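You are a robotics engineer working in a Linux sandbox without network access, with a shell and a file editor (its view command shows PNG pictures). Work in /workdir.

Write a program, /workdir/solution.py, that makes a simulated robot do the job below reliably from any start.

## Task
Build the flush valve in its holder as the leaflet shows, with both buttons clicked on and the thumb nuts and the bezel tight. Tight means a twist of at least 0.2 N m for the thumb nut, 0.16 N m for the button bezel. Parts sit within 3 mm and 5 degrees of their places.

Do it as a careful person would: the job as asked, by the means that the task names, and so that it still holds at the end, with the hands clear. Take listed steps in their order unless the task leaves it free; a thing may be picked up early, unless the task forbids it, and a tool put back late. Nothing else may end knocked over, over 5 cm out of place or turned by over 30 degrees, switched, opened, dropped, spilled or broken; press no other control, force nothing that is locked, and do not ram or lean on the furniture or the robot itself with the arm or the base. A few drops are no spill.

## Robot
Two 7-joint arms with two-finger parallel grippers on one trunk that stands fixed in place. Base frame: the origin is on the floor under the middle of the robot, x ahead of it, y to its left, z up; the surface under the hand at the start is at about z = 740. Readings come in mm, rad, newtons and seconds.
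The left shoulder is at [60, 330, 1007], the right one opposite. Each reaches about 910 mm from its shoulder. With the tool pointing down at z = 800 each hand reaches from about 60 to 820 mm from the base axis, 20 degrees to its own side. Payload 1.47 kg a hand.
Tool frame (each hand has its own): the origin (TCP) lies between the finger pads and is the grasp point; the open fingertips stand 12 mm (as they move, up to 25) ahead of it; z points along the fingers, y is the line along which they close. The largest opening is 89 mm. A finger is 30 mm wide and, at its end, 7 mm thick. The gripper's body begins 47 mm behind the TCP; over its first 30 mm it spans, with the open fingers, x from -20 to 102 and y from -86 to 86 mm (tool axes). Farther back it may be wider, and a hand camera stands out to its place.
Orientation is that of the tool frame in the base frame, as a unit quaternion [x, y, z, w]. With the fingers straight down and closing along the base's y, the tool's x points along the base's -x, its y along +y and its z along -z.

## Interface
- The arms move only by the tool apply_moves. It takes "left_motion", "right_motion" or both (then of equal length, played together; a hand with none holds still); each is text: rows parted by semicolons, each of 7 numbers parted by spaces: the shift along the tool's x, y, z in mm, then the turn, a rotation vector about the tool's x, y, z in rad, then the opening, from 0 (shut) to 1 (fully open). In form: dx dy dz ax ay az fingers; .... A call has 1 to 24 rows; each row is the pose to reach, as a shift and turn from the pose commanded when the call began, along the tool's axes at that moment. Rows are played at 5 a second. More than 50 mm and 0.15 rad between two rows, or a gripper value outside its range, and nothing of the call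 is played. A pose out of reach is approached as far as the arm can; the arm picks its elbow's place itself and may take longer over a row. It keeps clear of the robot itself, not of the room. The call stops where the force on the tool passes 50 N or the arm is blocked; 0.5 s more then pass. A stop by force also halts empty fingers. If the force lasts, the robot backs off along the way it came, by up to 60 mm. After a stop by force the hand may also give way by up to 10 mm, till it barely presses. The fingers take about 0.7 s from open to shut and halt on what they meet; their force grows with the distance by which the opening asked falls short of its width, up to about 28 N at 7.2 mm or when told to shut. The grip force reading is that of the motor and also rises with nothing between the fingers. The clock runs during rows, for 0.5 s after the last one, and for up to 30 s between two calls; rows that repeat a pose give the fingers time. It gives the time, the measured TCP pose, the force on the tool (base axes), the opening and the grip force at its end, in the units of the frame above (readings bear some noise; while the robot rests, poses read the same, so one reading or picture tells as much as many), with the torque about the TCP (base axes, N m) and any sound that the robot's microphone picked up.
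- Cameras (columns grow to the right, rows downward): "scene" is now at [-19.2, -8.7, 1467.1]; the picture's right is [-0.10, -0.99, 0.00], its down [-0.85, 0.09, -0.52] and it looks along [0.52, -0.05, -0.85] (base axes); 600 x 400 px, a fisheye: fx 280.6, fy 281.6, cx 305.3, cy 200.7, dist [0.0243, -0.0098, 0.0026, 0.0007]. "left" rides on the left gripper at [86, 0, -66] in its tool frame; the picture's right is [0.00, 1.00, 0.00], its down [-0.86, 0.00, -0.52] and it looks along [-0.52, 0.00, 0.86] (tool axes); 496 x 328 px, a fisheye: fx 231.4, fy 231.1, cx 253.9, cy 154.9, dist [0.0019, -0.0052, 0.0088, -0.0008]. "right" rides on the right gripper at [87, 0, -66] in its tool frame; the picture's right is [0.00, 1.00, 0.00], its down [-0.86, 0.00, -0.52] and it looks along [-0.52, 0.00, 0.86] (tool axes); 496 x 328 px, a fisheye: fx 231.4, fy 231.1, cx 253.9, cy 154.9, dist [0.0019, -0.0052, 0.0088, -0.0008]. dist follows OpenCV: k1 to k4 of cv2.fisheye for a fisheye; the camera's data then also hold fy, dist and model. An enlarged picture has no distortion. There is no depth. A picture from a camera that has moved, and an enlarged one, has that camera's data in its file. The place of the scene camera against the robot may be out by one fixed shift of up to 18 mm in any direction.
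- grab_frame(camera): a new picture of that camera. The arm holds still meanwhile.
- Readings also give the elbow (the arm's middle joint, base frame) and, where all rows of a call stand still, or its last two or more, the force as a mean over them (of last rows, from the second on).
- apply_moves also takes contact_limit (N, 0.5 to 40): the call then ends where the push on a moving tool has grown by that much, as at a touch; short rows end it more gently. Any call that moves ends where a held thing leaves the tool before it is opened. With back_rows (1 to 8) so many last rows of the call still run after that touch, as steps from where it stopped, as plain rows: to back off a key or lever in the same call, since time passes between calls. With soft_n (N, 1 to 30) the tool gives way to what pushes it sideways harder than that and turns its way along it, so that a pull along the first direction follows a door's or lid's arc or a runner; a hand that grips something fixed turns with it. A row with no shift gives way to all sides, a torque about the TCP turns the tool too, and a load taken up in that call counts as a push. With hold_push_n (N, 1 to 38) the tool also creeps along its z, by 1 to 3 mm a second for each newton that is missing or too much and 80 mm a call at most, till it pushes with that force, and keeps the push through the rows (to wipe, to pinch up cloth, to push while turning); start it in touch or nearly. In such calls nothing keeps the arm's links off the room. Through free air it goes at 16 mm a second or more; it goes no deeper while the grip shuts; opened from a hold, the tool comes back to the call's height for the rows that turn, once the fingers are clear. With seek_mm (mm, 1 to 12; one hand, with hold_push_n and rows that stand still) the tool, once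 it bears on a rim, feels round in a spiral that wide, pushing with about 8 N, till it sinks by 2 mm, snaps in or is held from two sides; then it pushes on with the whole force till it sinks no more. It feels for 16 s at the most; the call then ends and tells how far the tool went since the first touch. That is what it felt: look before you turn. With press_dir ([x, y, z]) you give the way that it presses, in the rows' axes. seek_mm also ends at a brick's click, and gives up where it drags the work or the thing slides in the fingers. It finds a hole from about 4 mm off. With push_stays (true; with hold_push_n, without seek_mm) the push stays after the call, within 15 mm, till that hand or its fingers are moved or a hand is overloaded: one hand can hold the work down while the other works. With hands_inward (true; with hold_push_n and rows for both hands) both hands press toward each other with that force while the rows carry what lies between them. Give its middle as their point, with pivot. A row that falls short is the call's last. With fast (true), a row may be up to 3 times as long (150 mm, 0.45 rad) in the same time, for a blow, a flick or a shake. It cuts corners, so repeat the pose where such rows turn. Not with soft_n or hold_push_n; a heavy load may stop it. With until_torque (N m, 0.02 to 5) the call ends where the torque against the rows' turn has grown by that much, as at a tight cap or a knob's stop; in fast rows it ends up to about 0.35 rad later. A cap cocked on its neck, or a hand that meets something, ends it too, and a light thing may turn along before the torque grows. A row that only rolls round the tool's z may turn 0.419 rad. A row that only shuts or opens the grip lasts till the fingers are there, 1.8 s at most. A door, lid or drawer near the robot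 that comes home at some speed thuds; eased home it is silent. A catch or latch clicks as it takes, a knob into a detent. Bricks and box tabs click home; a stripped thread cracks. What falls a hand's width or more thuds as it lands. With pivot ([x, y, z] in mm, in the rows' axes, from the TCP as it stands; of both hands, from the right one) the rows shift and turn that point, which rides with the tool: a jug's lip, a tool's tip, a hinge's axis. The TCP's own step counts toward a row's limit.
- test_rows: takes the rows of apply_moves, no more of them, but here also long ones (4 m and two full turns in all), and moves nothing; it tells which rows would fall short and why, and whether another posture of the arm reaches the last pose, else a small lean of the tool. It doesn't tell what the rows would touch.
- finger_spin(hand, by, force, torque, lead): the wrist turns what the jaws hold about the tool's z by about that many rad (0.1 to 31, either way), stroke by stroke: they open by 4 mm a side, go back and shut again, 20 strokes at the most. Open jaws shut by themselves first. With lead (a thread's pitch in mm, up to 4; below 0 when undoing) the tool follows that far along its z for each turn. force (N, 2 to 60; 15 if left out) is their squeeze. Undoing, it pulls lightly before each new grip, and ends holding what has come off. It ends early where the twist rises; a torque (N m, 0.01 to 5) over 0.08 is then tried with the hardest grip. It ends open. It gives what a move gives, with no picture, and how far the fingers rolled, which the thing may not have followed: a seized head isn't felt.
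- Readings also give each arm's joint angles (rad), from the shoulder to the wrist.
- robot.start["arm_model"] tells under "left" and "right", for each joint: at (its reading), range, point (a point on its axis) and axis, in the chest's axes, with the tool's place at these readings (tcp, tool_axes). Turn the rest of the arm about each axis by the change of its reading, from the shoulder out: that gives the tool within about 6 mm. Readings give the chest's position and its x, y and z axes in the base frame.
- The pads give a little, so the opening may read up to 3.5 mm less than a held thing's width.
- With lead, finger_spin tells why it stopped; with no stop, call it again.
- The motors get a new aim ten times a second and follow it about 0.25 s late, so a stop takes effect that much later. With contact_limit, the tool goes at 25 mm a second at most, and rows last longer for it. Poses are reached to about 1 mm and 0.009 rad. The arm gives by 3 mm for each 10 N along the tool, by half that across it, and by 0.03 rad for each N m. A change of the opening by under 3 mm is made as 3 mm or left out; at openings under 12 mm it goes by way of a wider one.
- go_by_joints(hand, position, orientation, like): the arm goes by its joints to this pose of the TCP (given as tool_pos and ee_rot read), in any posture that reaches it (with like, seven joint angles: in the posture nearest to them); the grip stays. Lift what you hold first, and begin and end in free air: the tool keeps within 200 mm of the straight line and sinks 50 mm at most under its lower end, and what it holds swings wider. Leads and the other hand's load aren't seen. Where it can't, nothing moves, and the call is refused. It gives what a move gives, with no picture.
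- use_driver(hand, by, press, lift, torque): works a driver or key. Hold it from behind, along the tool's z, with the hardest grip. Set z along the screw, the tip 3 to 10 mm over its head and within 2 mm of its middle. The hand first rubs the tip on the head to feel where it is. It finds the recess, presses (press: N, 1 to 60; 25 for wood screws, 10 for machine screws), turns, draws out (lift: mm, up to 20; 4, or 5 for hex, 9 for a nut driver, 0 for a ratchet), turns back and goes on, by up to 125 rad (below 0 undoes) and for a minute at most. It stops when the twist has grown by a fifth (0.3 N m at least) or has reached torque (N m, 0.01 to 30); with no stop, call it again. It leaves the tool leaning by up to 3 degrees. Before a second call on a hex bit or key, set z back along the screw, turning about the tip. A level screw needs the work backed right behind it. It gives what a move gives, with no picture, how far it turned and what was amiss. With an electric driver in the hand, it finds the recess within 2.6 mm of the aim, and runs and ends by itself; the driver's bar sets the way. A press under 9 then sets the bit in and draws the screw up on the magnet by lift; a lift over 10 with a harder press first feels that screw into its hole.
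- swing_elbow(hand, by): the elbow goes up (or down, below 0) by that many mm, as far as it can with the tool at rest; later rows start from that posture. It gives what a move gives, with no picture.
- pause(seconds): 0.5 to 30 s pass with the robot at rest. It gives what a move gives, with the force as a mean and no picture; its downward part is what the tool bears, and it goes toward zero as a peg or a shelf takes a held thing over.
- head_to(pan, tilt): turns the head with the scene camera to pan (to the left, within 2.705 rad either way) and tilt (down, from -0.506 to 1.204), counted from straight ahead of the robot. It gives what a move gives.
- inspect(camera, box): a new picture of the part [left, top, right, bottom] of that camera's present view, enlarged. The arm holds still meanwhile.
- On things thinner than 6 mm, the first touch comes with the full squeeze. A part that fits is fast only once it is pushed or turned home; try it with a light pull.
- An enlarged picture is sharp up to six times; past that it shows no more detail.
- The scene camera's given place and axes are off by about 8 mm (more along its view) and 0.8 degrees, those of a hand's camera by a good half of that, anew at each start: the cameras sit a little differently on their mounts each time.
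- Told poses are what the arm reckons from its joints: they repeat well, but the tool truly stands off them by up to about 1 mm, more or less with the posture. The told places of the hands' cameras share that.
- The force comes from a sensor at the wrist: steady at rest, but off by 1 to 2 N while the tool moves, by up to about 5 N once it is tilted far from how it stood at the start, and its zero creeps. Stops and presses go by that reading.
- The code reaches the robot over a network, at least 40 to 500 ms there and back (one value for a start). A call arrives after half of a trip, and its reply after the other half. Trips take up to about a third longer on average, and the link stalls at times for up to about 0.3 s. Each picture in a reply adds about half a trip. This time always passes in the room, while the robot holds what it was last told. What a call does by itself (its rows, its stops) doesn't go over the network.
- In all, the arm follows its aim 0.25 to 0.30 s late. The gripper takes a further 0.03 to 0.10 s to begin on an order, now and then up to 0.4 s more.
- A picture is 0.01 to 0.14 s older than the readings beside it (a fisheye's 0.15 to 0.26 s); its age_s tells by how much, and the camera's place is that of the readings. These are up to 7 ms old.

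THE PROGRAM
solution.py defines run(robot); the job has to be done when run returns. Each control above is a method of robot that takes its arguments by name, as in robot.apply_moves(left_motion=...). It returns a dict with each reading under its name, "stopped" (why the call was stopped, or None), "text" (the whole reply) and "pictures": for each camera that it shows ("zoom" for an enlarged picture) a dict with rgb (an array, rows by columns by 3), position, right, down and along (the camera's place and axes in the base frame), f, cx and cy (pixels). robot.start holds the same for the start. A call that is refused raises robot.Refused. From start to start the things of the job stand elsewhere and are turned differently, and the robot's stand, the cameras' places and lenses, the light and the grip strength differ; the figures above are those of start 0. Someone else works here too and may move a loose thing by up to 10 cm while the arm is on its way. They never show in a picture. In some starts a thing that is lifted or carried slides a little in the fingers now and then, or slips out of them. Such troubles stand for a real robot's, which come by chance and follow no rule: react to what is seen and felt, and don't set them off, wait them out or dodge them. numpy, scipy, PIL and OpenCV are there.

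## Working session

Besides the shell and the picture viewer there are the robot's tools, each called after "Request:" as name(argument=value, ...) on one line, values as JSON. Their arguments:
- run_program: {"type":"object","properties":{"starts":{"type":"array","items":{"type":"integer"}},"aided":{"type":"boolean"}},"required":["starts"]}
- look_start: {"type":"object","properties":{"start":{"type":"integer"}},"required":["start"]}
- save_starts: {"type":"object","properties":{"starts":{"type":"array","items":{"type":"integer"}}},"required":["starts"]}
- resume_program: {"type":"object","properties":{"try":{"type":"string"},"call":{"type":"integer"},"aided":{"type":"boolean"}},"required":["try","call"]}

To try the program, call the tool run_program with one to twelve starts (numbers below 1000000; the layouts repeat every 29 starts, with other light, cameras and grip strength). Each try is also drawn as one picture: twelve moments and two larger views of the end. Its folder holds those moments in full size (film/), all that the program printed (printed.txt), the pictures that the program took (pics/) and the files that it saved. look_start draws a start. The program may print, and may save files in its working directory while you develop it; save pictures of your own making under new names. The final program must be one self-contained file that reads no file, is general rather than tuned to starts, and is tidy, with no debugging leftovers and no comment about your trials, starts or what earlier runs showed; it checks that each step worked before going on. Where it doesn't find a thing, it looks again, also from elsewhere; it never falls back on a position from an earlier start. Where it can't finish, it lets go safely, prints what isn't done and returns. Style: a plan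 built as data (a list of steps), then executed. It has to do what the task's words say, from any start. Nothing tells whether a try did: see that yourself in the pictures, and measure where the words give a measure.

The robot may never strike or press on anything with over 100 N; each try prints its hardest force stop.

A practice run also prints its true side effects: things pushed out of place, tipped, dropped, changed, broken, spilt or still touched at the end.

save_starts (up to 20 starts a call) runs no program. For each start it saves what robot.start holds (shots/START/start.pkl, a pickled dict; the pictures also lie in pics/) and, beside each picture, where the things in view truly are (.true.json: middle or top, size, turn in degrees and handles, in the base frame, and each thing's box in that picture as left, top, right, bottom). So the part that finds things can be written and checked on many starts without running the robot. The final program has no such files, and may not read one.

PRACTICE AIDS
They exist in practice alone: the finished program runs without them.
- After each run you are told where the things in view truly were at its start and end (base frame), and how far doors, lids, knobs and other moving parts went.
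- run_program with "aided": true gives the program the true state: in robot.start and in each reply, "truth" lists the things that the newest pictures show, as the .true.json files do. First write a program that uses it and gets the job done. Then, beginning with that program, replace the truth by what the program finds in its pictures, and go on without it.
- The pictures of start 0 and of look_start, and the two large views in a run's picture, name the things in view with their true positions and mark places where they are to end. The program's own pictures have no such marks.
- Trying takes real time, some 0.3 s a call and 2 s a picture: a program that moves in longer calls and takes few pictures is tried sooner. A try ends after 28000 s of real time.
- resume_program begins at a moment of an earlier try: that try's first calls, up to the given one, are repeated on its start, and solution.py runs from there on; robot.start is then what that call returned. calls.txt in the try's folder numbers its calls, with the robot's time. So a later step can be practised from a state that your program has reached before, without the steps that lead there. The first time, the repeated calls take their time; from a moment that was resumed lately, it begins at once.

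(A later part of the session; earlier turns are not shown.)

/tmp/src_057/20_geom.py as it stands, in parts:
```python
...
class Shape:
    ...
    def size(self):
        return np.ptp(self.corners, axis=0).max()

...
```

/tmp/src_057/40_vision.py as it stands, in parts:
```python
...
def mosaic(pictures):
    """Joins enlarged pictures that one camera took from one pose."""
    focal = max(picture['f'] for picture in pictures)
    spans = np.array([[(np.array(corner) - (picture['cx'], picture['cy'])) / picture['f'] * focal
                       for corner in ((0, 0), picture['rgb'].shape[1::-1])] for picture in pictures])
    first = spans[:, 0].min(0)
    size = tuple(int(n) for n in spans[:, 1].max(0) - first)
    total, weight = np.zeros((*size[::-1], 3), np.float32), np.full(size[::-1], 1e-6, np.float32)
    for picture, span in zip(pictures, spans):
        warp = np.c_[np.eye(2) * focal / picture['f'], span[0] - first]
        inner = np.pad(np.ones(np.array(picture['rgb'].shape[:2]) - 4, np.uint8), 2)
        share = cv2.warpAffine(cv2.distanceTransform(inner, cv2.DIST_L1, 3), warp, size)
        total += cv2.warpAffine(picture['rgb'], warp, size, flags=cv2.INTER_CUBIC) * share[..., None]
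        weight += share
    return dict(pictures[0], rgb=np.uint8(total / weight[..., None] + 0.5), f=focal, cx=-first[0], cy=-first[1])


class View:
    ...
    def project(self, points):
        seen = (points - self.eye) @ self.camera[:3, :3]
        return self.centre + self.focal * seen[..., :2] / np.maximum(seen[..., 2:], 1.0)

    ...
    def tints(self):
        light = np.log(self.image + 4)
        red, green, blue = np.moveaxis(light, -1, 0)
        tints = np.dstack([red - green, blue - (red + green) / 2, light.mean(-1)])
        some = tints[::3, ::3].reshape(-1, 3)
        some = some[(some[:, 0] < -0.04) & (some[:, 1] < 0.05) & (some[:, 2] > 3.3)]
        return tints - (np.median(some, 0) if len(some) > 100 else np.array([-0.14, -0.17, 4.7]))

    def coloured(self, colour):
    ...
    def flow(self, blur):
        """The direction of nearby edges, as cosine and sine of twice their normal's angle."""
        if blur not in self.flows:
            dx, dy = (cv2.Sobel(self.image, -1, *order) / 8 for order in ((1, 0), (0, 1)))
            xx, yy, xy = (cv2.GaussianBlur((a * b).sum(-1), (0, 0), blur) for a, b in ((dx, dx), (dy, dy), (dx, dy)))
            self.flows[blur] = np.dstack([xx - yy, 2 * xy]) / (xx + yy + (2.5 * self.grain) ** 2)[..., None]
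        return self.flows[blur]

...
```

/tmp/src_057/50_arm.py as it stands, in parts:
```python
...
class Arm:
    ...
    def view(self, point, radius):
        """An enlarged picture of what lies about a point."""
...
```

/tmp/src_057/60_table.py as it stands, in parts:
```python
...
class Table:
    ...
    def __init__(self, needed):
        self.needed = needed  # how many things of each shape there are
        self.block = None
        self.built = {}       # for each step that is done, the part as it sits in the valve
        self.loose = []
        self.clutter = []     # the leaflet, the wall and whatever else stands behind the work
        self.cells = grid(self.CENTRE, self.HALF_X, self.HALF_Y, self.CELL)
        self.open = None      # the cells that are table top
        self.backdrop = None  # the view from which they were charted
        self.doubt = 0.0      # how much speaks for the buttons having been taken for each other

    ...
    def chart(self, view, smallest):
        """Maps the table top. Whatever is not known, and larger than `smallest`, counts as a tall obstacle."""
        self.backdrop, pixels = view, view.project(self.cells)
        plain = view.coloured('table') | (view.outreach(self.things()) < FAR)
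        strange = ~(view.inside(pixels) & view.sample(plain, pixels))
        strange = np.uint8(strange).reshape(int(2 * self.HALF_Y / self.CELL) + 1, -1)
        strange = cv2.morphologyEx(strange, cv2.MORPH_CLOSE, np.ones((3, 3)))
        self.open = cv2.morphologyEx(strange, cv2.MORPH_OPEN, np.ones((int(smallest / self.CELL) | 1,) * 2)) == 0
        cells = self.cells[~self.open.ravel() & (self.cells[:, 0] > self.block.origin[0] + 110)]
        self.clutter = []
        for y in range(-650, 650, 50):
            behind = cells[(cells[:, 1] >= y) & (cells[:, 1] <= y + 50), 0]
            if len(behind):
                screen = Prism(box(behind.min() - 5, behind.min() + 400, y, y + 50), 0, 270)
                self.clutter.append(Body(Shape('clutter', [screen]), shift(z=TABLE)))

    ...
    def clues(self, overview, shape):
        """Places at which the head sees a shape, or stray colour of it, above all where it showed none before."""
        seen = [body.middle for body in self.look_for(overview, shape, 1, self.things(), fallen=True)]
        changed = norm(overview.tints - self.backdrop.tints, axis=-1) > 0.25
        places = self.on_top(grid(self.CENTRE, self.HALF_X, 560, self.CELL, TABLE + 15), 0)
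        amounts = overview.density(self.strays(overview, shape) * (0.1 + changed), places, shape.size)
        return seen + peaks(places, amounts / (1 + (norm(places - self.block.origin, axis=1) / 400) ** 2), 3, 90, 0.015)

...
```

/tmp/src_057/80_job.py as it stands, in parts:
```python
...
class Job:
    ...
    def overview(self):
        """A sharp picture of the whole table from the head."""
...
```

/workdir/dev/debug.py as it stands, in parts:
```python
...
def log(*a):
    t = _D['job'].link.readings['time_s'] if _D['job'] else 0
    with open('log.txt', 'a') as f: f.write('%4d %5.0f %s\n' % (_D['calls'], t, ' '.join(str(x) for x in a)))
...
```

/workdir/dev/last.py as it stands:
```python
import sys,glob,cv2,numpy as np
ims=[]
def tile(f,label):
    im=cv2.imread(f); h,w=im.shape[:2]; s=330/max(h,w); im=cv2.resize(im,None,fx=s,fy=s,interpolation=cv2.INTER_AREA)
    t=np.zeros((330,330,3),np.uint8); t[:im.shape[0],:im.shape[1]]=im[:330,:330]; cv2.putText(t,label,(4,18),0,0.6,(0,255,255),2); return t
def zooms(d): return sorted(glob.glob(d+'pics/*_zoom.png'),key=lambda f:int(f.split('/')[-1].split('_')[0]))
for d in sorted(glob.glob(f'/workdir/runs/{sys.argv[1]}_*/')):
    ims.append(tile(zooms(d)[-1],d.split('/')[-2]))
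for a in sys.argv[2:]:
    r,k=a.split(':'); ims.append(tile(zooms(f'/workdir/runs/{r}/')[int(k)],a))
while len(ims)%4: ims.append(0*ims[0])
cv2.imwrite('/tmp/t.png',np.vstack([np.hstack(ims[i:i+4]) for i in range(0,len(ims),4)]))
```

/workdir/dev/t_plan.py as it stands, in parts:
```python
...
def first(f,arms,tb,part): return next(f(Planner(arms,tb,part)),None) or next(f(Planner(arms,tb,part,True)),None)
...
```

```bash
cd /workdir; cat dev/st.py; ls runs/057_start1455/pics | head -30; ls runs/057_start1455/pics | wc -l; cat runs/057_start1455/pics/*7_zoom.json | head -c 900; cat dev/build.py; cat dev/debug.py | head -120
```

```text
exec(open('/workdir/dev/env.py').read())
import pickle
_SHAPES = {v.name: v for v in list(globals().values()) if isinstance(v, Shape) and v is not HOLDER}
_src=open('/workdir/dev/debug.py').read(); exec(_src[_src.index('def _table(S):'):_src.index('_RESUME = None')])
class FakeLink:
    def __init__(s,n=0): s.readings=pickle.load(open(f'/workdir/shots/{n}/start.pkl','rb'))
def load_state(run,i):
    S=pickle.load(open(sorted(glob.glob(f'/workdir/runs/{run}*/state{i:02d}.pkl'),key=len)[0],'rb')); L=FakeLink()
    return _table(S),[Arm(L,'left'),Arm(L,'right')],S
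def load_view(run,i):
    D=pickle.load(open(sorted(glob.glob(f'/workdir/runs/{run}*/v{i:04d}.pkl'),key=len)[0],'rb')); T=D['told']
    v=View(dict(rgb=cv2.imdecode(D['png'],1),f=D['f'],cx=D['c'][0],cy=D['c'][1],position=T[:3,3],right=T[:3,0],down=T[:3,1],along=T[:3,2]),inv(T)@D['camera'],[Body(fingers(round(D['w'])),D['tool'])])
    return v,(_table(D['state']) if D['state']['open'] else None),D
import re
def cases(kind,name='',runs=('03','04','05')):
    out=[]
    for d in sorted(sum((glob.glob(f'/workdir/runs/{r}*/') for r in runs),[])):
        for l in (open(d+'log.txt') if glob.glob(d+'log.txt') else ()):
            if l[11:].strip().startswith(kind+' ') and name in l and glob.glob(d+'v%04d.pkl'%int(l[:4])): r=d.split('/')[-2]; out.append((r,int(l[:4]),l))
    return out
def truth_of(D,b):
    c=[t for t in D['truth'] if t['name']==b.shape.name]
    return min(c,key=lambda t:norm(np.array(t['centre'])-b.ball[0])) if c else None
import json
def overviews(run):
    """[(call, view, table state after)]"""
    d=glob.glob(f'/workdir/runs/{run}/')[0]; tiles=[]
    for f in sorted(glob.glob(d+'pics/*_zoom.json'),key=lambda f:int(f.split('/')[-1].split('_')[0])):
        j=json.load(open(f))
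        if j['position'][2]>1350: tiles.append((f,j))
    calls=[int(l[:4]) for l in open(d+'log.txt') if l[11:].startswith('survey')]
    out=[]
    for k,c in enumerate(calls):
        if len(tiles)<6*k+6: break
        vs=sorted(int(f[-8:-4]) for f in glob.glob(d+'v*.pkl')); n=min([v for v in vs if v>c] or [vs[-1]])
        D=pickle.load(open(d+'v%04d.pkl'%n,'rb'))
        v=View(mosaic([dict(j,rgb=cv2.imread(f[:-4]+'png')[...,::-1].copy()) for f,j in tiles[6*k:6*k+6]]),D['state']['head'])
        out.append((c,v,_table(D['state'])))
    return out
def true_body(t):
    s=_SHAPES[t['name']]
    return t
def exam_case(run,n):
    ns=[k for k in sorted(int(f[-8:-4]) for f in glob.glob(f'/workdir/runs/{run}/v*.pkl')) if k<=n][-3:]
    L=[load_view(run,k) for k in ns]; return [l[0] for l in L],L[-1][1],L[-1][2]
def held_case(r,n):
    v,tb,D=load_view(r,n)
    L=[a['load'] for a in D['state']['arms'] if a['load']][0]
    return v,tb,D,Body(_SHAPES[L[0]],D['tool']@L[1])
000_left.json
000_left.png
000_right.json
000_right.png
000_scene.json
000_scene.png
010_zoom.json
010_zoom.png
011_zoom.json
011_zoom.png
012_zoom.json
012_zoom.png
013_zoom.json
013_zoom.png
014_zoom.json
014_zoom.png
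015_zoom.json
015_zoom.png
021_zoom.json
021_zoom.png
026_zoom.json
026_zoom.png
031_zoom.json
031_zoom.png
046_zoom.json
046_zoom.png
051_zoom.json
051_zoom.png
056_zoom.json
056_zoom.png
178
{"position": [617.0, 479.1, 858.5], "right": [-0.0006, -1.0, -0.0013], "down": [-0.8544, -0.0002, 0.5196], "along": [-0.5196, 0.0014, -0.8544], "f": 636.2, "cx": 253.5, "cy": 159.5, "age_s": 0.206}{"position": [668.6, 56.7, 989.5], "right": [-0.5041, -0.8637, -0.0009], "down": [-0.7398, 0.4312, 0.5166], "along": [-0.4457, 0.261, -0.8562], "f": 410.8, "cx": 249.0, "cy": 270.0, "age_s": 0.21}{"position": [790.4, 421.9, 879.9], "right": [0.8665, -0.4992, -0.0008], "down": [-0.4794, -0.8326, 0.2774], "along": [-0.1392, -0.24, -0.9607], "f": 864.8, "cx": 250.0, "cy": 97.1, "age_s": 0.236}{"position": [670.6, 55.8, 1016.8], "right": [-0.5008, -0.8655, -0.0028], "down": [-0.741, 0.4271, 0.5181], "along": [-0.4474, 0.2615, -0.8553], "f": 396.5, "cx": 249.4, "cy": 175.1, "age_s": 0.205}{"position": [-10.3, -0.0, 1475.9], "right": [0.0001, -1.0, 0.0], "down": [-0.7959, -0.0001, -0.6054], "along": import sys,glob,pickle,base64,zlib
# build.py [final] | [stop=N] [resume=RUN:STEP]
args=dict(a.split('=') if '=' in a else (a,1) for a in sys.argv[1:])
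s=''.join(open(f).read() for f in sorted(glob.glob('/workdir/dev/src/*.py')))
if 'final' not in args:
    d=open('/workdir/dev/debug.py').read()
    if 'stop' in args: d=d.replace('_STOP = None','_STOP = '+args['stop'])
    if 'resume' in args:
        run,step=args['resume'].split(':'); f=glob.glob(f'/workdir/runs/{run}*/state{int(step):02d}.pkl')[0]; b=open(f,'rb').read()
        print(f,'call',pickle.loads(b)['calls']); d=d.replace('_RESUME = None','_RESUME = %r'%base64.b64encode(zlib.compress(b)))
    s+=d
    if 'extra' in args: s+=open('/workdir/dev/'+args['extra']).read()
compile(s,'solution.py','exec'); open('/workdir/solution.py','w').write(s); print(len(s.split('\n')),'lines')

# ======================= development only =======================
import time as _time, pickle as _pickle, base64 as _b64, traceback as _tb, zlib as _zlib
np.set_printoptions(precision=1, suppress=True, linewidth=200)
_D = dict(job=None, calls=0, t0=_time.time(), truth=[], pic=0, view=None, step='')
def log(*a):
    t = _D['job'].link.readings['time_s'] if _D['job'] else 0
    with open('log.txt', 'a') as f: f.write('%4d %5.0f %s\n' % (_D['calls'], t, ' '.join(str(x) for x in a)))
_print = print
def print(*a):
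    log('PRINT', *[str(x)[:200] for x in a])
    if str(a[0]).startswith('stopped'): _print(*a)
def _pz(P): return '%s h%.0f t%.1f' % (P[:3, 3], heading_of(P), tilt_of(P))
def _true(b):
    c = [t for t in _D['truth'] if t['name'] == b.shape.name]
    if not c: return ''
    t = min(c, key=lambda t: norm(np.array(t['centre']) - b.ball[0]))
    return 'truth %s y%s t%s z%s' % (t['centre'], t['yaw'], t['tilt'], t['foot_top_z'][0])
def _bd(b): return '%s %s rot%s r%.2f' % (b.shape.name, b.origin, untwist(b.pose)[3:], b.rating)
def _save(view, bodies, tag, others=()):
    im = view.rgb.copy()
    for b in bodies:
        for u, v in np.int32(np.rint(view.project(b.edges(view.eye, [*view.screens, *[o for o in others if o is not b]])[0]))):
            if 0 <= u < im.shape[1] and 0 <= v < im.shape[0]: im[v, u] = (255, 0, 255); im[v, min(u + 1, im.shape[1] - 1)] = (255, 0, 255)
    cv2.imwrite('d%04d_%s.jpg' % (_D['calls'], tag.replace(' ', '_')), im[..., ::-1], [1, 88])
def _wrap(cls, name):
    def deco(f):
        old = getattr(cls, name); setattr(cls, name, lambda self, *a, **k: f(old, self, *a, **k))
    return deco
@_wrap(Link, 'call')
def _(old, s, c, **k):
    _D['calls'] += 1
    if _time.time() - _D['t0'] > _D.get('cap', 4200): raise RuntimeError('dev time cap')
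    try: r = old(s, c, **k)
    except Trouble as e: log('   REFUSED', c, e); raise
    if r.get('truth'): _D['truth'] = r['truth']
    side = k.get('hand') or ('left' if 'left_motion' in k else 'right')
    opts = {a: b for a, b in k.items() if 'motion' not in a}
    odd = [l for l in r['text'].split('\n') if l.startswith(('heard', 'fingers rolled', 'strokes', 'seek', 'felt', 'since')) or 'reach' in l and 'every row' not in l or 'short' in l]
    if c in ('apply_moves', 'finger_spin', 'test_rows') and (r['stopped'] or odd or k.get('hold_push_n', 0) > 1):
        log('   ', c, opts, '|', r.get(side + '_tool_pos'), 'F', r.get(side + '_contact_force'), 'w', r.get(side + '_grip_width'), (r['stopped'] or '').replace('the force on the tool changed by as much as was asked; the commanded pose now lies on the row', 'TOUCH')[:40 if 'contact_limit' in k else 200], [o[:150] for o in odd])
    return r
@_wrap(Arm, 'play')
def _(old, s, poses, **k):
    try: return old(s, poses, **k)
    finally:
        R = s.link.readings
        with open('moves.txt', 'a') as f: f.write('%4d %s n%d aim %s got %s F%s w%.1f/%.1f %s\n' % (_D['calls'], s.side[0], len(poses), _pz(poses[-1]), _pz(s.pose), R[s.side + '_contact_force'], s.opening, s.asked, str(k or '') + str(s.joints)))
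@_wrap(Arm, 'view')
def _(old, s, *a):
    v = old(s, *a); _D['view'] = v
    with open('v%04d.pkl' % _D['calls'], 'wb') as f:
        _pickle.dump(dict(png=cv2.imencode('.png', v.rgb)[1], told=v.told, camera=v.camera, f=v.focal, c=v.centre, tool=s.pose, w=s.opening, state=_state(), truth=_D['truth']), f)
    return v
@_wrap(Job, 'find_holder')
def _(old, s, v):
    old(s, v); log('holder', s.table.frame[:3, 3], attitude(s.table.frame), [untwist(a.camera_error) for a in s.arms], untwist(s.head_error))
@_wrap(Job, 'survey')
def _(old, s, v, *a, **k):
    old(s, v, *a, **k); _save(v, s.table.things(), 'survey', s.table.things())
    log('survey', [(b.shape.name, int(b.origin[0]), int(b.origin[1]), round(b.rating, 2)) for b in s.table.loose if b.rating < 0.6], 'missing', [x.name for x in s.table.needed if s.table.missing(x)])
@_wrap(Job, 'search')
def _(old, s, shape, *a, **k): log('SEARCH', shape.name, k); return old(s, shape, *a, **k)
@_wrap(Job, 'choose')
def _(old, s, part, *a, **k):
    t = _time.time(); m = _D['move'] = old(s, part, *a, **k)
    if m is None: log('PRINT no move', part.shape.name); return m
    log('  choose', m.grip.arm.side, _pz(m.grip.tool), 'w%.0f/%.0f' % (m.grip.width, m.grip.opening), '->', _pz(m.release), 'cost %.1f' % m.cost, 'STOP' if m.stop else 'FINAL', '%.1fs' % (_time.time() - t)); return m
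@_wrap(Job, 'take')
def _(old, s, part, m): g = m.grip; log('TAKE', '%s%.0f%s' % (g.arm.side[0].upper(), tilt_of(g.tool), '>' if m.stop else '')); return old(s, part, m)
@_wrap(Job, 'drag')
def _(old, s, part): r = old(s, part); log('PRINT drag', r, _true(part)); return r
@_wrap(Table, 'clues')
def _(old, s, v, shape):
    r = old(s, v, shape); _save(v, s.things(), 'survey', s.things()); log('survey clues', [p[:2] for p in r]); return r
@_wrap(Table, 'examine')
def _(old, s, vs, shape, place):
    n = len(s.loose); old(s, vs, shape, place); r = s.loose[n:]; _save(vs[0], r, 'examine', s.things())
    log('PRINT examine', *(['%s t%.0f r%.2f' % (b.middle, attitude(b.pose)[1], b.rating) for b in r] or ['none', place])); r and log('  ', _true(r[0]))
@_wrap(Table, 'refresh')
def _(old, s, v, wanted=None):
    _D['quiet'] = True; r = old(s, v, wanted); _D['quiet'] = False
    _save(v, s.things(), 'refresh', s.things()); log('  refresh', _bd(r) + ' ' + _true(r) if r else None); return r
@_wrap(Table, 'spot')
def _(old, s, v, b, *a, **k):
    r = old(s, v, b, *a, **k)
    if not _D.get('quiet'): _save(v, [r or b], 'spot'); log('  spot', _bd(r) if r else None)
    return r
@_wrap(Table, 'sort_buttons')
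def _(old, s, v):
    before, d = list(s.loose), s.doubt; old(s, v)
    if s.loose != before: log('PRINT buttons swapped %.2f' % s.doubt)
    elif d != s.doubt: log('  doubt %.2f' % s.doubt)
_weigh_up = Job.weigh_up
def _w(arm, v):
    before = arm.held; ok = _weigh_up(arm, v); r = arm.held; r.rating = v.support(r); _save(v, [r], 'held')
    d = np.r_[arm.pose[:3, :3].T @ (r.middle - before.middle), arm.pose[:3, :3].T @ untwist(r.pose @ inv(before.pose))[3:]]
    log('  held', _bd(r), 'd', d, _true(r)); return ok
Job.weigh_up = staticmethod(_w)
@_wrap(Job, 'sight')
def _(old, s, v, host, point, held):
    r = old(s, v, host, point, held); b = Body(host.shape, r @ host.place); o = [*s.table.things(s.table.built[host]), held]
    _save(v, [b, held], 'sight', o); log('  sight', host.shape.name, carry(r, carry(inv(s.table.frame), point)) - point, 'yaw %.1f sup %.2f' % (attitude(r)[0], v.support(b, o))); return r
@_wrap(Job, 'check_seat')
def _(old, s, step, arm=None):
    r = old(s, step, arm); b = s.table.built.get(step) or step.body(s.table.frame); _save(_D['view'], [b], 'seat', s.table.things())
    log('  seat', None if r is None else round(r, 1), _bd(b), _true(b)); return r
@_wrap(Job, 'push_down')
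def _(old, s, *a):
    r = old(s, *a); log('PRINT felt:', None if r is None else round(r, 1)); return r
@_wrap(Arm, 'view_load')
def _(old, s):
    v = old(s); b = follow(v, s.held, s.pose); _save(v, [b], 'load')
    if b.origin[2] > TABLE + 30 and apart(b.pose, _D['job'].table.frame) < 80: log('PRINT load r%.2f t%.0f z%.1f' % (b.rating, np.degrees(np.arccos(b.pose[2, 2])), b.origin[2] - TABLE), _true(b)[-12:])
    return v
@_wrap(Fit, 'slide_on')
def _(old, s, arm, goal, *a, **k):
    e = arm.held.origin - goal[:3, 3]; r = old(s, arm, goal, *a, **k)
    log('  slide', r, 'err', e, 'bottom', arm.held.origin, 'F', arm.link.readings[arm.side + '_contact_force']); return r
_SHAPES = {v.name: v for v in list(globals().values()) if isinstance(v, Shape) and v is not HOLDER}
```

```bash
cd /workdir; cat dev/src/50_arm.py | sed -n 1,140p; grep -n "lru_cache\|cached_property" -A1 solution.py | grep def
```

```text
# ---------------------------------------------------------------- the arms

WIDEST = 88.7
SPARE = 6.0
DOWN = turn(x=180)
AT_EASE = (0.1, -0.8, -0.2, 2.3, -0.1, 1.6, 0.2)  # joint angles (rad) with the elbow up and the wrist bent down


def tool_pose(point, heading, tilt=0.0):
    """The hand's camera is on the side of the heading; with a tilt, the fingers point that way too."""
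    return shift(*point) @ turn(z=heading) @ turn(y=-tilt) @ DOWN


def heading_of(pose):
    _, _, z, w = Rotation.from_matrix((pose @ DOWN)[:3, :3]).as_quat()
    return 2 * np.degrees(np.arctan2(z, w))


def tilt_of(pose):
    return np.degrees(np.arctan2(pose[2, 0], -pose[2, 2]))


class Link:
    """Calls the robot, and keeps its newest readings and what it has heard."""

    def __init__(self, robot):
        self.robot, self.readings, self.sounds = robot, robot.start, []

    def call(self, control, **arguments):
        try:
            reply = getattr(self.robot, control)(**arguments)
        except self.robot.Refused as refusal:
            raise Trouble(f'{control} was refused: {refusal}') from refusal
        if 'left_tool_pos' in reply:
            self.readings = reply
        self.sounds += [line for line in reply['text'].splitlines() if line.startswith('heard')]
        return reply


class Arm:
    def __init__(self, link, side):
        self.link, self.side, self.sign = link, side, 1 if side == 'left' else -1
        self.shoulder = np.array([60.0, 330.0 * self.sign, 1007.0])
        self.lens, self.model = link.readings['pictures'][side], link.readings['arm_model'][side]
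        self.mount = inv(self.pose) @ camera_pose(self.lens)
        self.camera_error = np.eye(4)
        self.aim = self.pose  # the pose that the motors were told last
        self.asked = WIDEST
        self.load = None    # the part in the fingers, as a body in the tool's frame
        self.gripped = 0.0  # its width between them
        home = np.array([300.0, 400.0 * self.sign, 1100.0])
        self.home = tool_pose(home, self.bearing(home))

    @property
    def pose(self):
        pose = shift(*self.link.readings[self.side + '_tool_pos'])
        pose[:3, :3] = Rotation.from_quat(self.link.readings[self.side + '_ee_rot']).as_matrix()
        return pose

    @property
    def opening(self):
        return self.link.readings[self.side + '_grip_width']

    @property
    def downward(self):
        """The way down, in the tool's axes."""
        return (-self.pose[2, :3]).tolist()

    @property
    def held(self):
        return self.load.moved(self.pose @ self.load.pose)

    @property
    def joints(self):
        return np.array(self.link.readings[self.side + '_joint angles'])

    @property
    def strain(self):
        """How far (rad) the shoulder or the wrist is from its easiest posture."""
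        return np.abs(self.joints - AT_EASE)[[0, 2, 4, 5]].max()

    @property
    def contorted(self):
        """Whether the shoulder or the wrist has turned over, which leaves it little range."""
        return self.strain > 1.6

    def reckon(self, joints):
        """The tool's pose at these joint angles."""
        model, pose = self.model, shift(*self.link.readings['chest position'])
        for point, axis, change in zip(model['point'], np.array(model['axis']), np.degrees(joints - model['at'])):
            pose = pose @ shift(*point) @ turn(*change * axis) @ inv(shift(*point))
        tool = shift(*model['tcp'])
        tool[:3, :3] = np.transpose(model['tool_axes'])
        return pose @ tool

    def bearing(self, point):
        return np.degrees(np.arctan2(point[1] - self.shoulder[1], point[0] - self.shoulder[0]))

    def winding(self, pose):
        """How far the wrist is turned from its middle."""
        return wrap(heading_of(pose) - self.bearing(pose[:3, 3]))

    def wrist(self, pose):
        """Where the forearm ends, a little beside the tool's axis."""
        axis = pose[:3, 2]
        top = pose[:3, 3] - 246.8 * axis
        way = self.shoulder - top
        return top + 76 * unit(way - (way @ axis) * axis)

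    def spare(self, pose):
        """By how much the arm could be shorter and still reach the pose."""
        return 648.8 - norm(self.shoulder - self.wrist(pose))

    def drawn_in(self, pose):
        """The pose, brought as much nearer to the shoulder as it takes to reach it."""
        inward = shift(*3 * unit(self.shoulder[:2] - pose[:2, 3]))
        for _ in range(60):
            if self.spare(pose) > SPARE:
                break
            pose = inward @ pose
        return pose

    def skin(self, pose, opening):
        """Points on the hand and on the underside of the forearm."""
        wrist = self.wrist(pose)
        along = unit(self.shoulder - wrist)
        beside = unit(np.cross(along, [0, 0, 1]))
        forearm = [wrist + np.arange(-24, 250, 12)[:, None] * along + side * beside - [0, 0, under]
                   for side, under in ((-48, 28), (-24, 42), (0, 45), (24, 42), (48, 28))]
        return np.vstack([carry(pose, hand_skin(round(opening))), *forearm])

    def way(self, goals, step=40.0, turn_step=7.0, start=None):
        """Poses at short steps from here through the goals; the wrist turns by way of its middle."""
        def spelled(pose, heading):
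            return np.r_[pose[:3, 3], heading, untwist(turn(z=-heading) @ pose @ DOWN)[3:5]]

        start = self.pose if start is None else start
        joint = self.sign * np.degrees(self.joints[6])
150-    def rims(self):
166-    def facets(self):
235-    def corners(self):
239-    def skin(self):
243-    def height(self):
247-    def size(self):
283-    def corners(self):
287-    def skin(self):
308-    def bounds(self):
312-    def ball(self):
344-    def footprints(self):
473-def fingers(opening):
497-def hand_skin(opening):
586-    def tints(self):
623-    def grain(self):
1595-    def spots(self):
```

```bash
cd /workdir; cat dev/ed.py; python dev/t_mem.py 057_start1455 595 95 | grep '^\[' > /tmp/mem_old.txt; cat > /tmp/edit.py <<'E'
import re
def sub(f,a,b):
    p='/workdir/dev/src/'+f; s=open(p).read(); assert s.count(a)==1,(f,a,s.count(a)); open(p,'w').write(s.replace(a,b))
sub('40_vision.py','''        total += cv2.warpAffine(picture['rgb'], warp, size, flags=cv2.INTER_CUBIC) * share[..., None]
        weight += share
    return dict(pictures[0], rgb=np.uint8(total / weight[..., None] + 0.5), f=focal, cx=-first[0], cy=-first[1])
''','''        total += cv2.warpAffine(picture['rgb'], warp, size, flags=cv2.INTER_CUBIC) * share[..., None]
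        weight += share
    total /= weight[..., None]
    return dict(pictures[0], rgb=cv2.convertScaleAbs(total), f=focal, cx=-first[0], cy=-first[1])
''')
sub('40_vision.py','''        light = np.log(self.image + 4)
        red, green, blue = np.moveaxis(light, -1, 0)
        tints = np.dstack([red - green, blue - (red + green) / 2, light.mean(-1)])
''','''        """The redness, blueness and lightness of each pixel."""
        tints = cv2.transform(np.log(self.image + 4), np.array([[1, -1, 0], [-0.5, -0.5, 1], [1 / 3, 1 / 3, 1 / 3]]))
''')
sub('40_vision.py','''        return tints - (np.median(some, 0) if len(some) > 100 else np.array([-0.14, -0.17, 4.7]))
''','''        tints -= np.median(some, 0) if len(some) > 100 else (-0.14, -0.17, 4.7)
        return tints
''')
sub('40_vision.py','''            dx, dy = (cv2.Sobel(self.image, -1, *order) / 8 for order in ((1, 0), (0, 1)))
            xx, yy, xy = (cv2.GaussianBlur((a * b).sum(-1), (0, 0), blur) for a, b in ((dx, dx), (dy, dy), (dx, dy)))
            self.flows[blur] = np.dstack([xx - yy, 2 * xy]) / (xx + yy + (2.5 * self.grain) ** 2)[..., None]
''','''            flow, strength = np.zeros((*self.size[::-1], 2), np.float32), np.zeros(self.size[::-1], np.float32)
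            for channel in np.moveaxis(self.image, -1, 0):
                dx, dy = (cv2.Sobel(channel, -1, *order, scale=1 / 8) for order in ((1, 0), (0, 1)))
                flow[..., 0] += dx * dx - dy * dy
                flow[..., 1] += 2 * dx * dy
                strength += dx * dx + dy * dy
            for layer in (flow, strength):
                cv2.GaussianBlur(layer, (0, 0), blur, dst=layer)
            flow /= strength[..., None] + (2.5 * self.grain) ** 2
            self.flows[blur] = np.float16(flow)
''')
sub('60_table.py','''        self.backdrop = None  # the view from which they were charted
''','''        self.backdrop = None  # the tints of the view from which they were charted
''')
sub('60_table.py','''        self.backdrop, pixels = view, view.project(self.cells)
''','''        self.backdrop, pixels = view.tints, view.project(self.cells)
''')
sub('60_table.py','''        changed = norm(overview.tints - self.backdrop.tints, axis=-1) > 0.25
''','''        changed = np.array([norm(now - then, axis=1) > 0.25 for now, then in zip(overview.tints, self.backdrop)])
''')
E
python /tmp/edit.py; grep -n backdrop dev/src/*.py dev/debug.py; python dev/t_mem.py 057_start1455 595 95 > /tmp/mem_new.txt; grep -v '^\[' /tmp/mem_new.txt; grep '^\[' /tmp/mem_new.txt | diff - /tmp/mem_old.txt && echo identical
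```

```text
def sub(f,a,b,n=1):
    s=open(f).read(); assert s.count(a)>=1,(f,a); open(f,'w').write(s.replace(a,b) if n==0 else s.replace(a,b,n))
def between(f,a,b,new):
    s=open(f).read(); i=s.index(a); j=s.index(b,i+1) if b else len(s); open(f,'w').write(s[:i]+new+s[j:])
R='/workdir/dev/src/'
G,S,GR,V,A,T,PL,J,P=[R+n+'.py' for n in ('20_geom','30_shapes','35_gripper','40_vision','50_arm','60_table','70_planner','80_job','90_plan')]; D='/workdir/dev/debug.py'
dev/src/60_table.py:22:        self.backdrop = None  # the tints of the view from which they were charted
dev/src/60_table.py:59:        self.backdrop, pixels = view.tints, view.project(self.cells)
dev/src/60_table.py:132:        changed = np.array([norm(now - then, axis=1) > 0.25 for now, then in zip(overview.tints, self.backdrop)])
dev/debug.py:143:        self.table = _table(S); self.head_error = S['head']; self.table.backdrop = type('B', (), dict(tints=0))
after import rss 82 anon 40
overview               kept   38 MB  peak   96 MB  rss  175 anon  127 maxrss  185  0.4s
(1311, 2051, 3) 12
find holder            kept   92 MB  peak  174 MB  rss  279 anon  230 maxrss  279  5.6s
chart                  kept   95 MB  peak  116 MB  rss  279 anon  230 maxrss  279  0.0s
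calibrate              kept   95 MB  peak  121 MB  rss  279 anon  230 maxrss  279  0.3s
chart                  kept   95 MB  peak  116 MB  rss  279 anon  230 maxrss  279  0.0s
look valve bridge      kept   98 MB  peak  146 MB  rss  280 anon  231 maxrss  280  14.6s
look valve seal        kept  100 MB  peak  135 MB  rss  280 anon  231 maxrss  280  0.2s
look float collar      kept  103 MB  peak  138 MB  rss  280 anon  231 maxrss  280  0.2s
look small float       kept  106 MB  peak  141 MB  rss  280 anon  231 maxrss  280  0.1s
look large float       kept  108 MB  peak  143 MB  rss  280 anon  231 maxrss  280  0.1s
look thumb nut         kept  108 MB  peak  143 MB  rss  280 anon  231 maxrss  280  0.2s
look rod rack          kept  108 MB  peak  143 MB  rss  280 anon  231 maxrss  280  1.1s
look push rod          kept  108 MB  peak  120 MB  rss  280 anon  231 maxrss  280  0.0s
look overflow tube     kept  108 MB  peak  171 MB  rss  282 anon  233 maxrss  282  0.7s
look column spacer     kept  111 MB  peak  156 MB  rss  282 anon  233 maxrss  282  0.4s
look button bezel      kept  113 MB  peak  146 MB  rss  282 anon  233 maxrss  282  0.4s
look large flush butt  kept  116 MB  peak  144 MB  rss  282 anon  233 maxrss  282  3.7s
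look small flush butt  kept  116 MB  peak  146 MB  rss  282 anon  233 maxrss  282  3.3s
gather                 kept  119 MB  peak  173 MB  rss  294 anon  244 maxrss  293  22.7s
sort                   kept  119 MB  peak  144 MB  rss  294 anon  244 maxrss  293  3.5s
chart                  kept  119 MB  peak  139 MB  rss  294 anon  244 maxrss  293  0.0s
overview 2             kept  157 MB  peak  215 MB  rss  312 anon  263 maxrss  312  0.3s
clues thumb nut        kept  222 MB  peak  285 MB  rss  401 anon  351 maxrss  400  1.3s
clues column spacer    kept  232 MB  peak  316 MB  rss  431 anon  382 maxrss  431  4.8s
clues valve bridge     kept  232 MB  peak  275 MB  rss  432 anon  382 maxrss  431  16.0s
clues large flush bu   kept  237 MB  peak  280 MB  rss  432 anon  382 maxrss  431  2.0s
clues overflow tube    kept  237 MB  peak  288 MB  rss  432 anon  382 maxrss  431  5.8s
1c1
< [('button bezel', 727.64, 12.2), ('column spacer', 505.47, -105.78), ('column spacer', 655.16, -250.71), ('float collar', 631.19, 472.02), ('float collar', 758.61, 368.3), ('large float', 412.77, 441.2), ('large flush button', 454.03, -237.37), ('overflow tube', 493.81, 259.71), ('push rod', 565.26, -166.17), ('push rod', 565.29, -214.25), ('rod rack', 564.84, -190.26), ('small float', 605.6, 348.64), ('small flush button', 522.2, -262.54), ('thumb nut', 730.06, 215.11), ('thumb nut', 830.85, -112.86), ('valve bridge', 466.05, 54.8), ('valve seal', 530.17, 480.16)]
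---
> [('button bezel', 727.65, 12.19), ('column spacer', 505.44, -105.75), ('column spacer', 655.16, -250.71), ('float collar', 631.2, 471.99), ('float collar', 758.63, 368.28), ('large float', 412.78, 441.18), ('large flush button', 454.01, -237.36), ('overflow tube', 493.79, 259.7), ('push rod', 565.2, -166.16), ('push rod', 565.34, -214.3), ('rod rack', 564.84, -190.26), ('small float', 605.6, 348.62), ('small flush button', 522.2, -262.53), ('thumb nut', 730.04, 215.12), ('thumb nut', 830.88, -112.87), ('valve bridge', 466.05, 54.8), ('valve seal', 530.17, 480.13)]
5,6c5,6
< [[454.2, -237.4, 752.0], [720.0, 110.0, 755.0], [700.0, 200.0, 755.0], [640.0, 40.0, 755.0]]
< [[699.0, 146.2, 760.2], [720.0, 120.0, 755.0], [710.0, 30.0, 755.0], [710.0, 210.0, 755.0]]
---
> [[454.1, -237.4, 752.0], [720.0, 110.0, 755.0], [700.0, 200.0, 755.0], [640.0, 40.0, 755.0]]
> [[699.0, 145.9, 760.2], [720.0, 120.0, 755.0], [710.0, 30.0, 755.0], [710.0, 210.0, 755.0]]
```

```bash
cd /workdir; sed -i 's/^if len(tiles)>6:/del v\nif len(tiles)>6:/' dev/t_mem.py; sed -i "s/self.table.backdrop = type('B', (), dict(tints=0))/self.table.backdrop = np.zeros((4000, 1, 1), np.float32)/" dev/debug.py
echo "step('hand caches',lambda:[hand_skin(k) for k in range(90)])" >> dev/t_mem.py
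(python dev/t_mem.py 057_start1455 595 95 | grep -v '^\[' | tail -9) & 
(SRC=/workdir/dev/src timeout 500 python dev/t_survey.py 1 2 3 5 7 9 > /tmp/sv_new.txt 2>&1); wait; cat /tmp/sv_new.txt
```

```text
sort                   kept  119 MB  peak  144 MB  rss  284 anon  234 maxrss  283  3.3s
chart                  kept  119 MB  peak  139 MB  rss  284 anon  234 maxrss  283  0.0s
overview 2             kept   70 MB  peak  128 MB  rss  239 anon  190 maxrss  283  0.4s
clues thumb nut        kept  134 MB  peak  198 MB  rss  311 anon  261 maxrss  311  1.3s
clues column spacer    kept  145 MB  peak  229 MB  rss  352 anon  303 maxrss  352  3.5s
clues valve bridge     kept  145 MB  peak  188 MB  rss  352 anon  303 maxrss  352  54.2s
clues large flush bu   kept  150 MB  peak  193 MB  rss  352 anon  303 maxrss  352  1.2s
clues overflow tube    kept  150 MB  peak  200 MB  rss  352 anon  303 maxrss  352  3.5s
hand caches            kept  158 MB  peak  158 MB  rss  352 anon  303 maxrss  352  0.9s
1 6.7 12.1s [ 4.95 -5.59 -8.01 -0.29  0.31 -0.01] [] [] back 110
2 3.9 13.3s [-6.17 -8.36 -7.48  0.19  0.52 -0.02] [] ['thumb nut', 'rod rack', 'push rod', 'column spacer', 'large flush button'] back 110
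3 6.7 12.5s [ -2.25 -11.43   2.29  -0.11   0.12  -0.47] [] [] back 110
5 49.1 7.5s [ 2.66 -9.13 -7.98 -0.95  0.2  -0.33] ['valve seal e1037 a0 r0.43'] ['float collar', 'small float', 'large float', 'overflow tube'] back 110
7 2.5 11.7s [ -3.73 -10.06 -12.93   0.74  -0.55   0.6 ] [] [] back 110
9 9.4 9.7s [-6.38 -2.8  14.05 -0.04  0.76  0.37] [] [] back 110
```

```bash
cd /workdir; (SRC=/tmp/src_057 timeout 500 python dev/t_survey.py 1 2 3 > /tmp/sv_old_a.txt 2>&1) & (SRC=/tmp/src_057 timeout 500 python dev/t_survey.py 5 7 9 > /tmp/sv_old_b.txt 2>&1); wait; cat /tmp/sv_old_a.txt /tmp/sv_old_b.txt; python dev/last.py 057
```

```text
1 5.4 8.7s [ 5.04 -5.43 -7.96 -0.28  0.3  -0.01] [] [] back 110
2 3.4 9.9s [-6.17 -8.36 -7.48  0.19  0.52 -0.02] [] ['thumb nut', 'rod rack', 'push rod', 'column spacer', 'large flush button'] back 110
3 4.9 9.4s [ -2.17 -11.43   2.34  -0.11   0.12  -0.47] [] [] back 110
5 5.6 7.4s [ 2.63 -9.19 -8.   -0.95  0.2  -0.33] ['valve seal e1037 a0 r0.43'] ['float collar', 'small float', 'large float', 'overflow tube'] back 110
7 2.9 11.6s [ -3.73 -10.06 -12.93   0.74  -0.55   0.6 ] [] [] back 110
9 9.3 9.3s [-6.38 -2.8  14.05 -0.04  0.76  0.37] [] [] back 110
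```

```bash
cd /workdir; python dev/t_survey.py 5 5; python dev/last.py 057
```

```text
5 5.2 7.4s [ 2.66 -9.13 -7.98 -0.95  0.2  -0.33] ['valve seal e1037 a0 r0.43'] ['float collar', 'small float', 'large float', 'overflow tube'] back 110
5 5.2 7.4s [ 2.66 -9.13 -7.98 -0.95  0.2  -0.33] ['valve seal e1037 a0 r0.43'] ['float collar', 'small float', 'large float', 'overflow tube'] back 110
```

View /tmp/t.png

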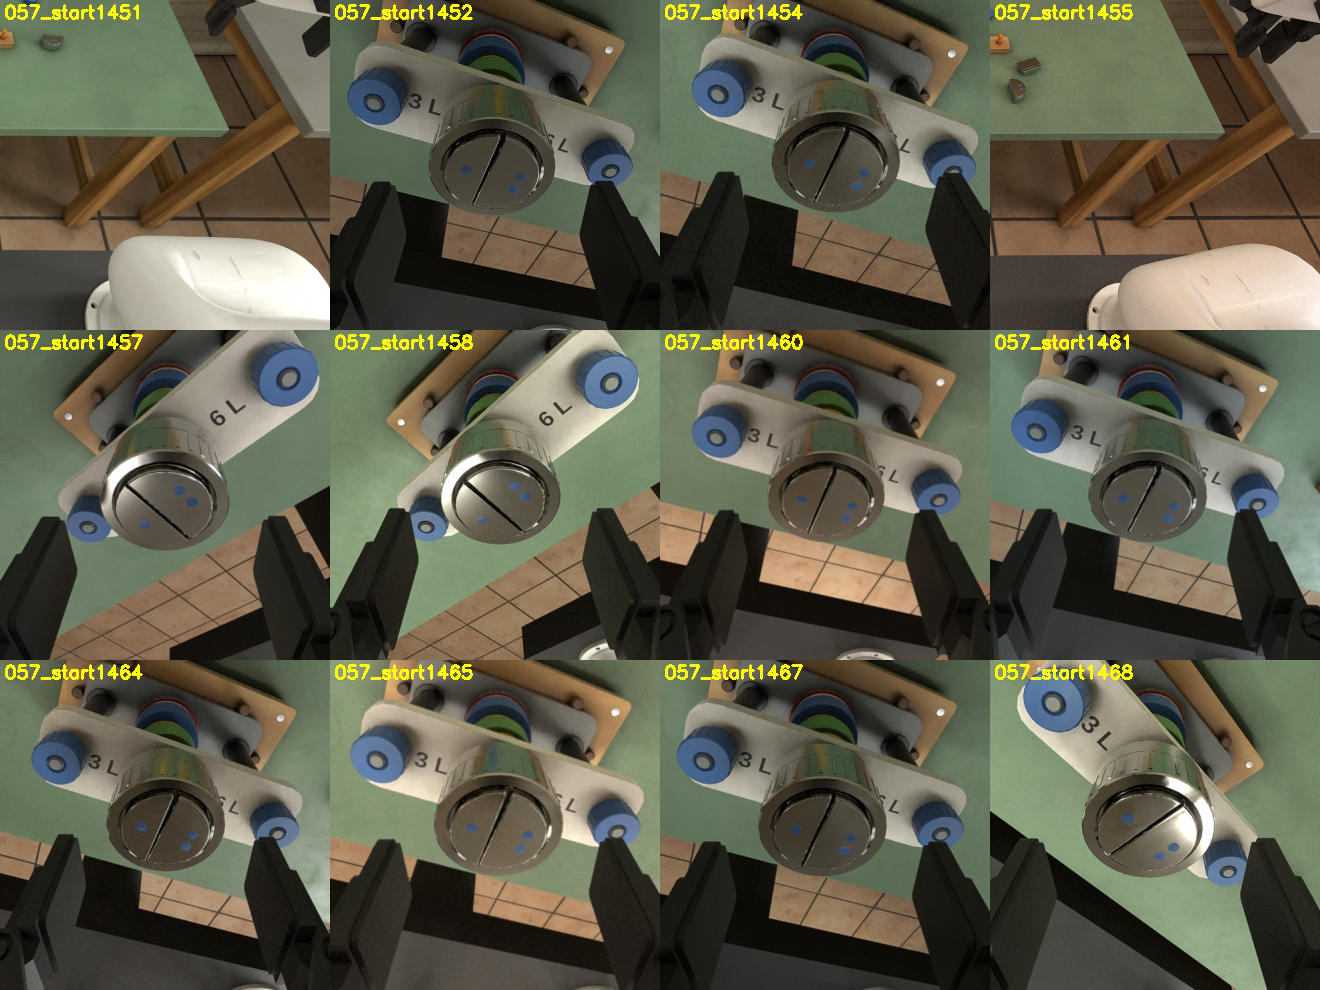

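```bash
nohup bash /tmp/mon.sh > /tmp/mon.txt 2>&1 &
echo $! > /tmp/mon.pid; sleep 7; cat /tmp/mon.txt
```

```text
21:04:08 3629 5 
21:04:13 3628 5 
```

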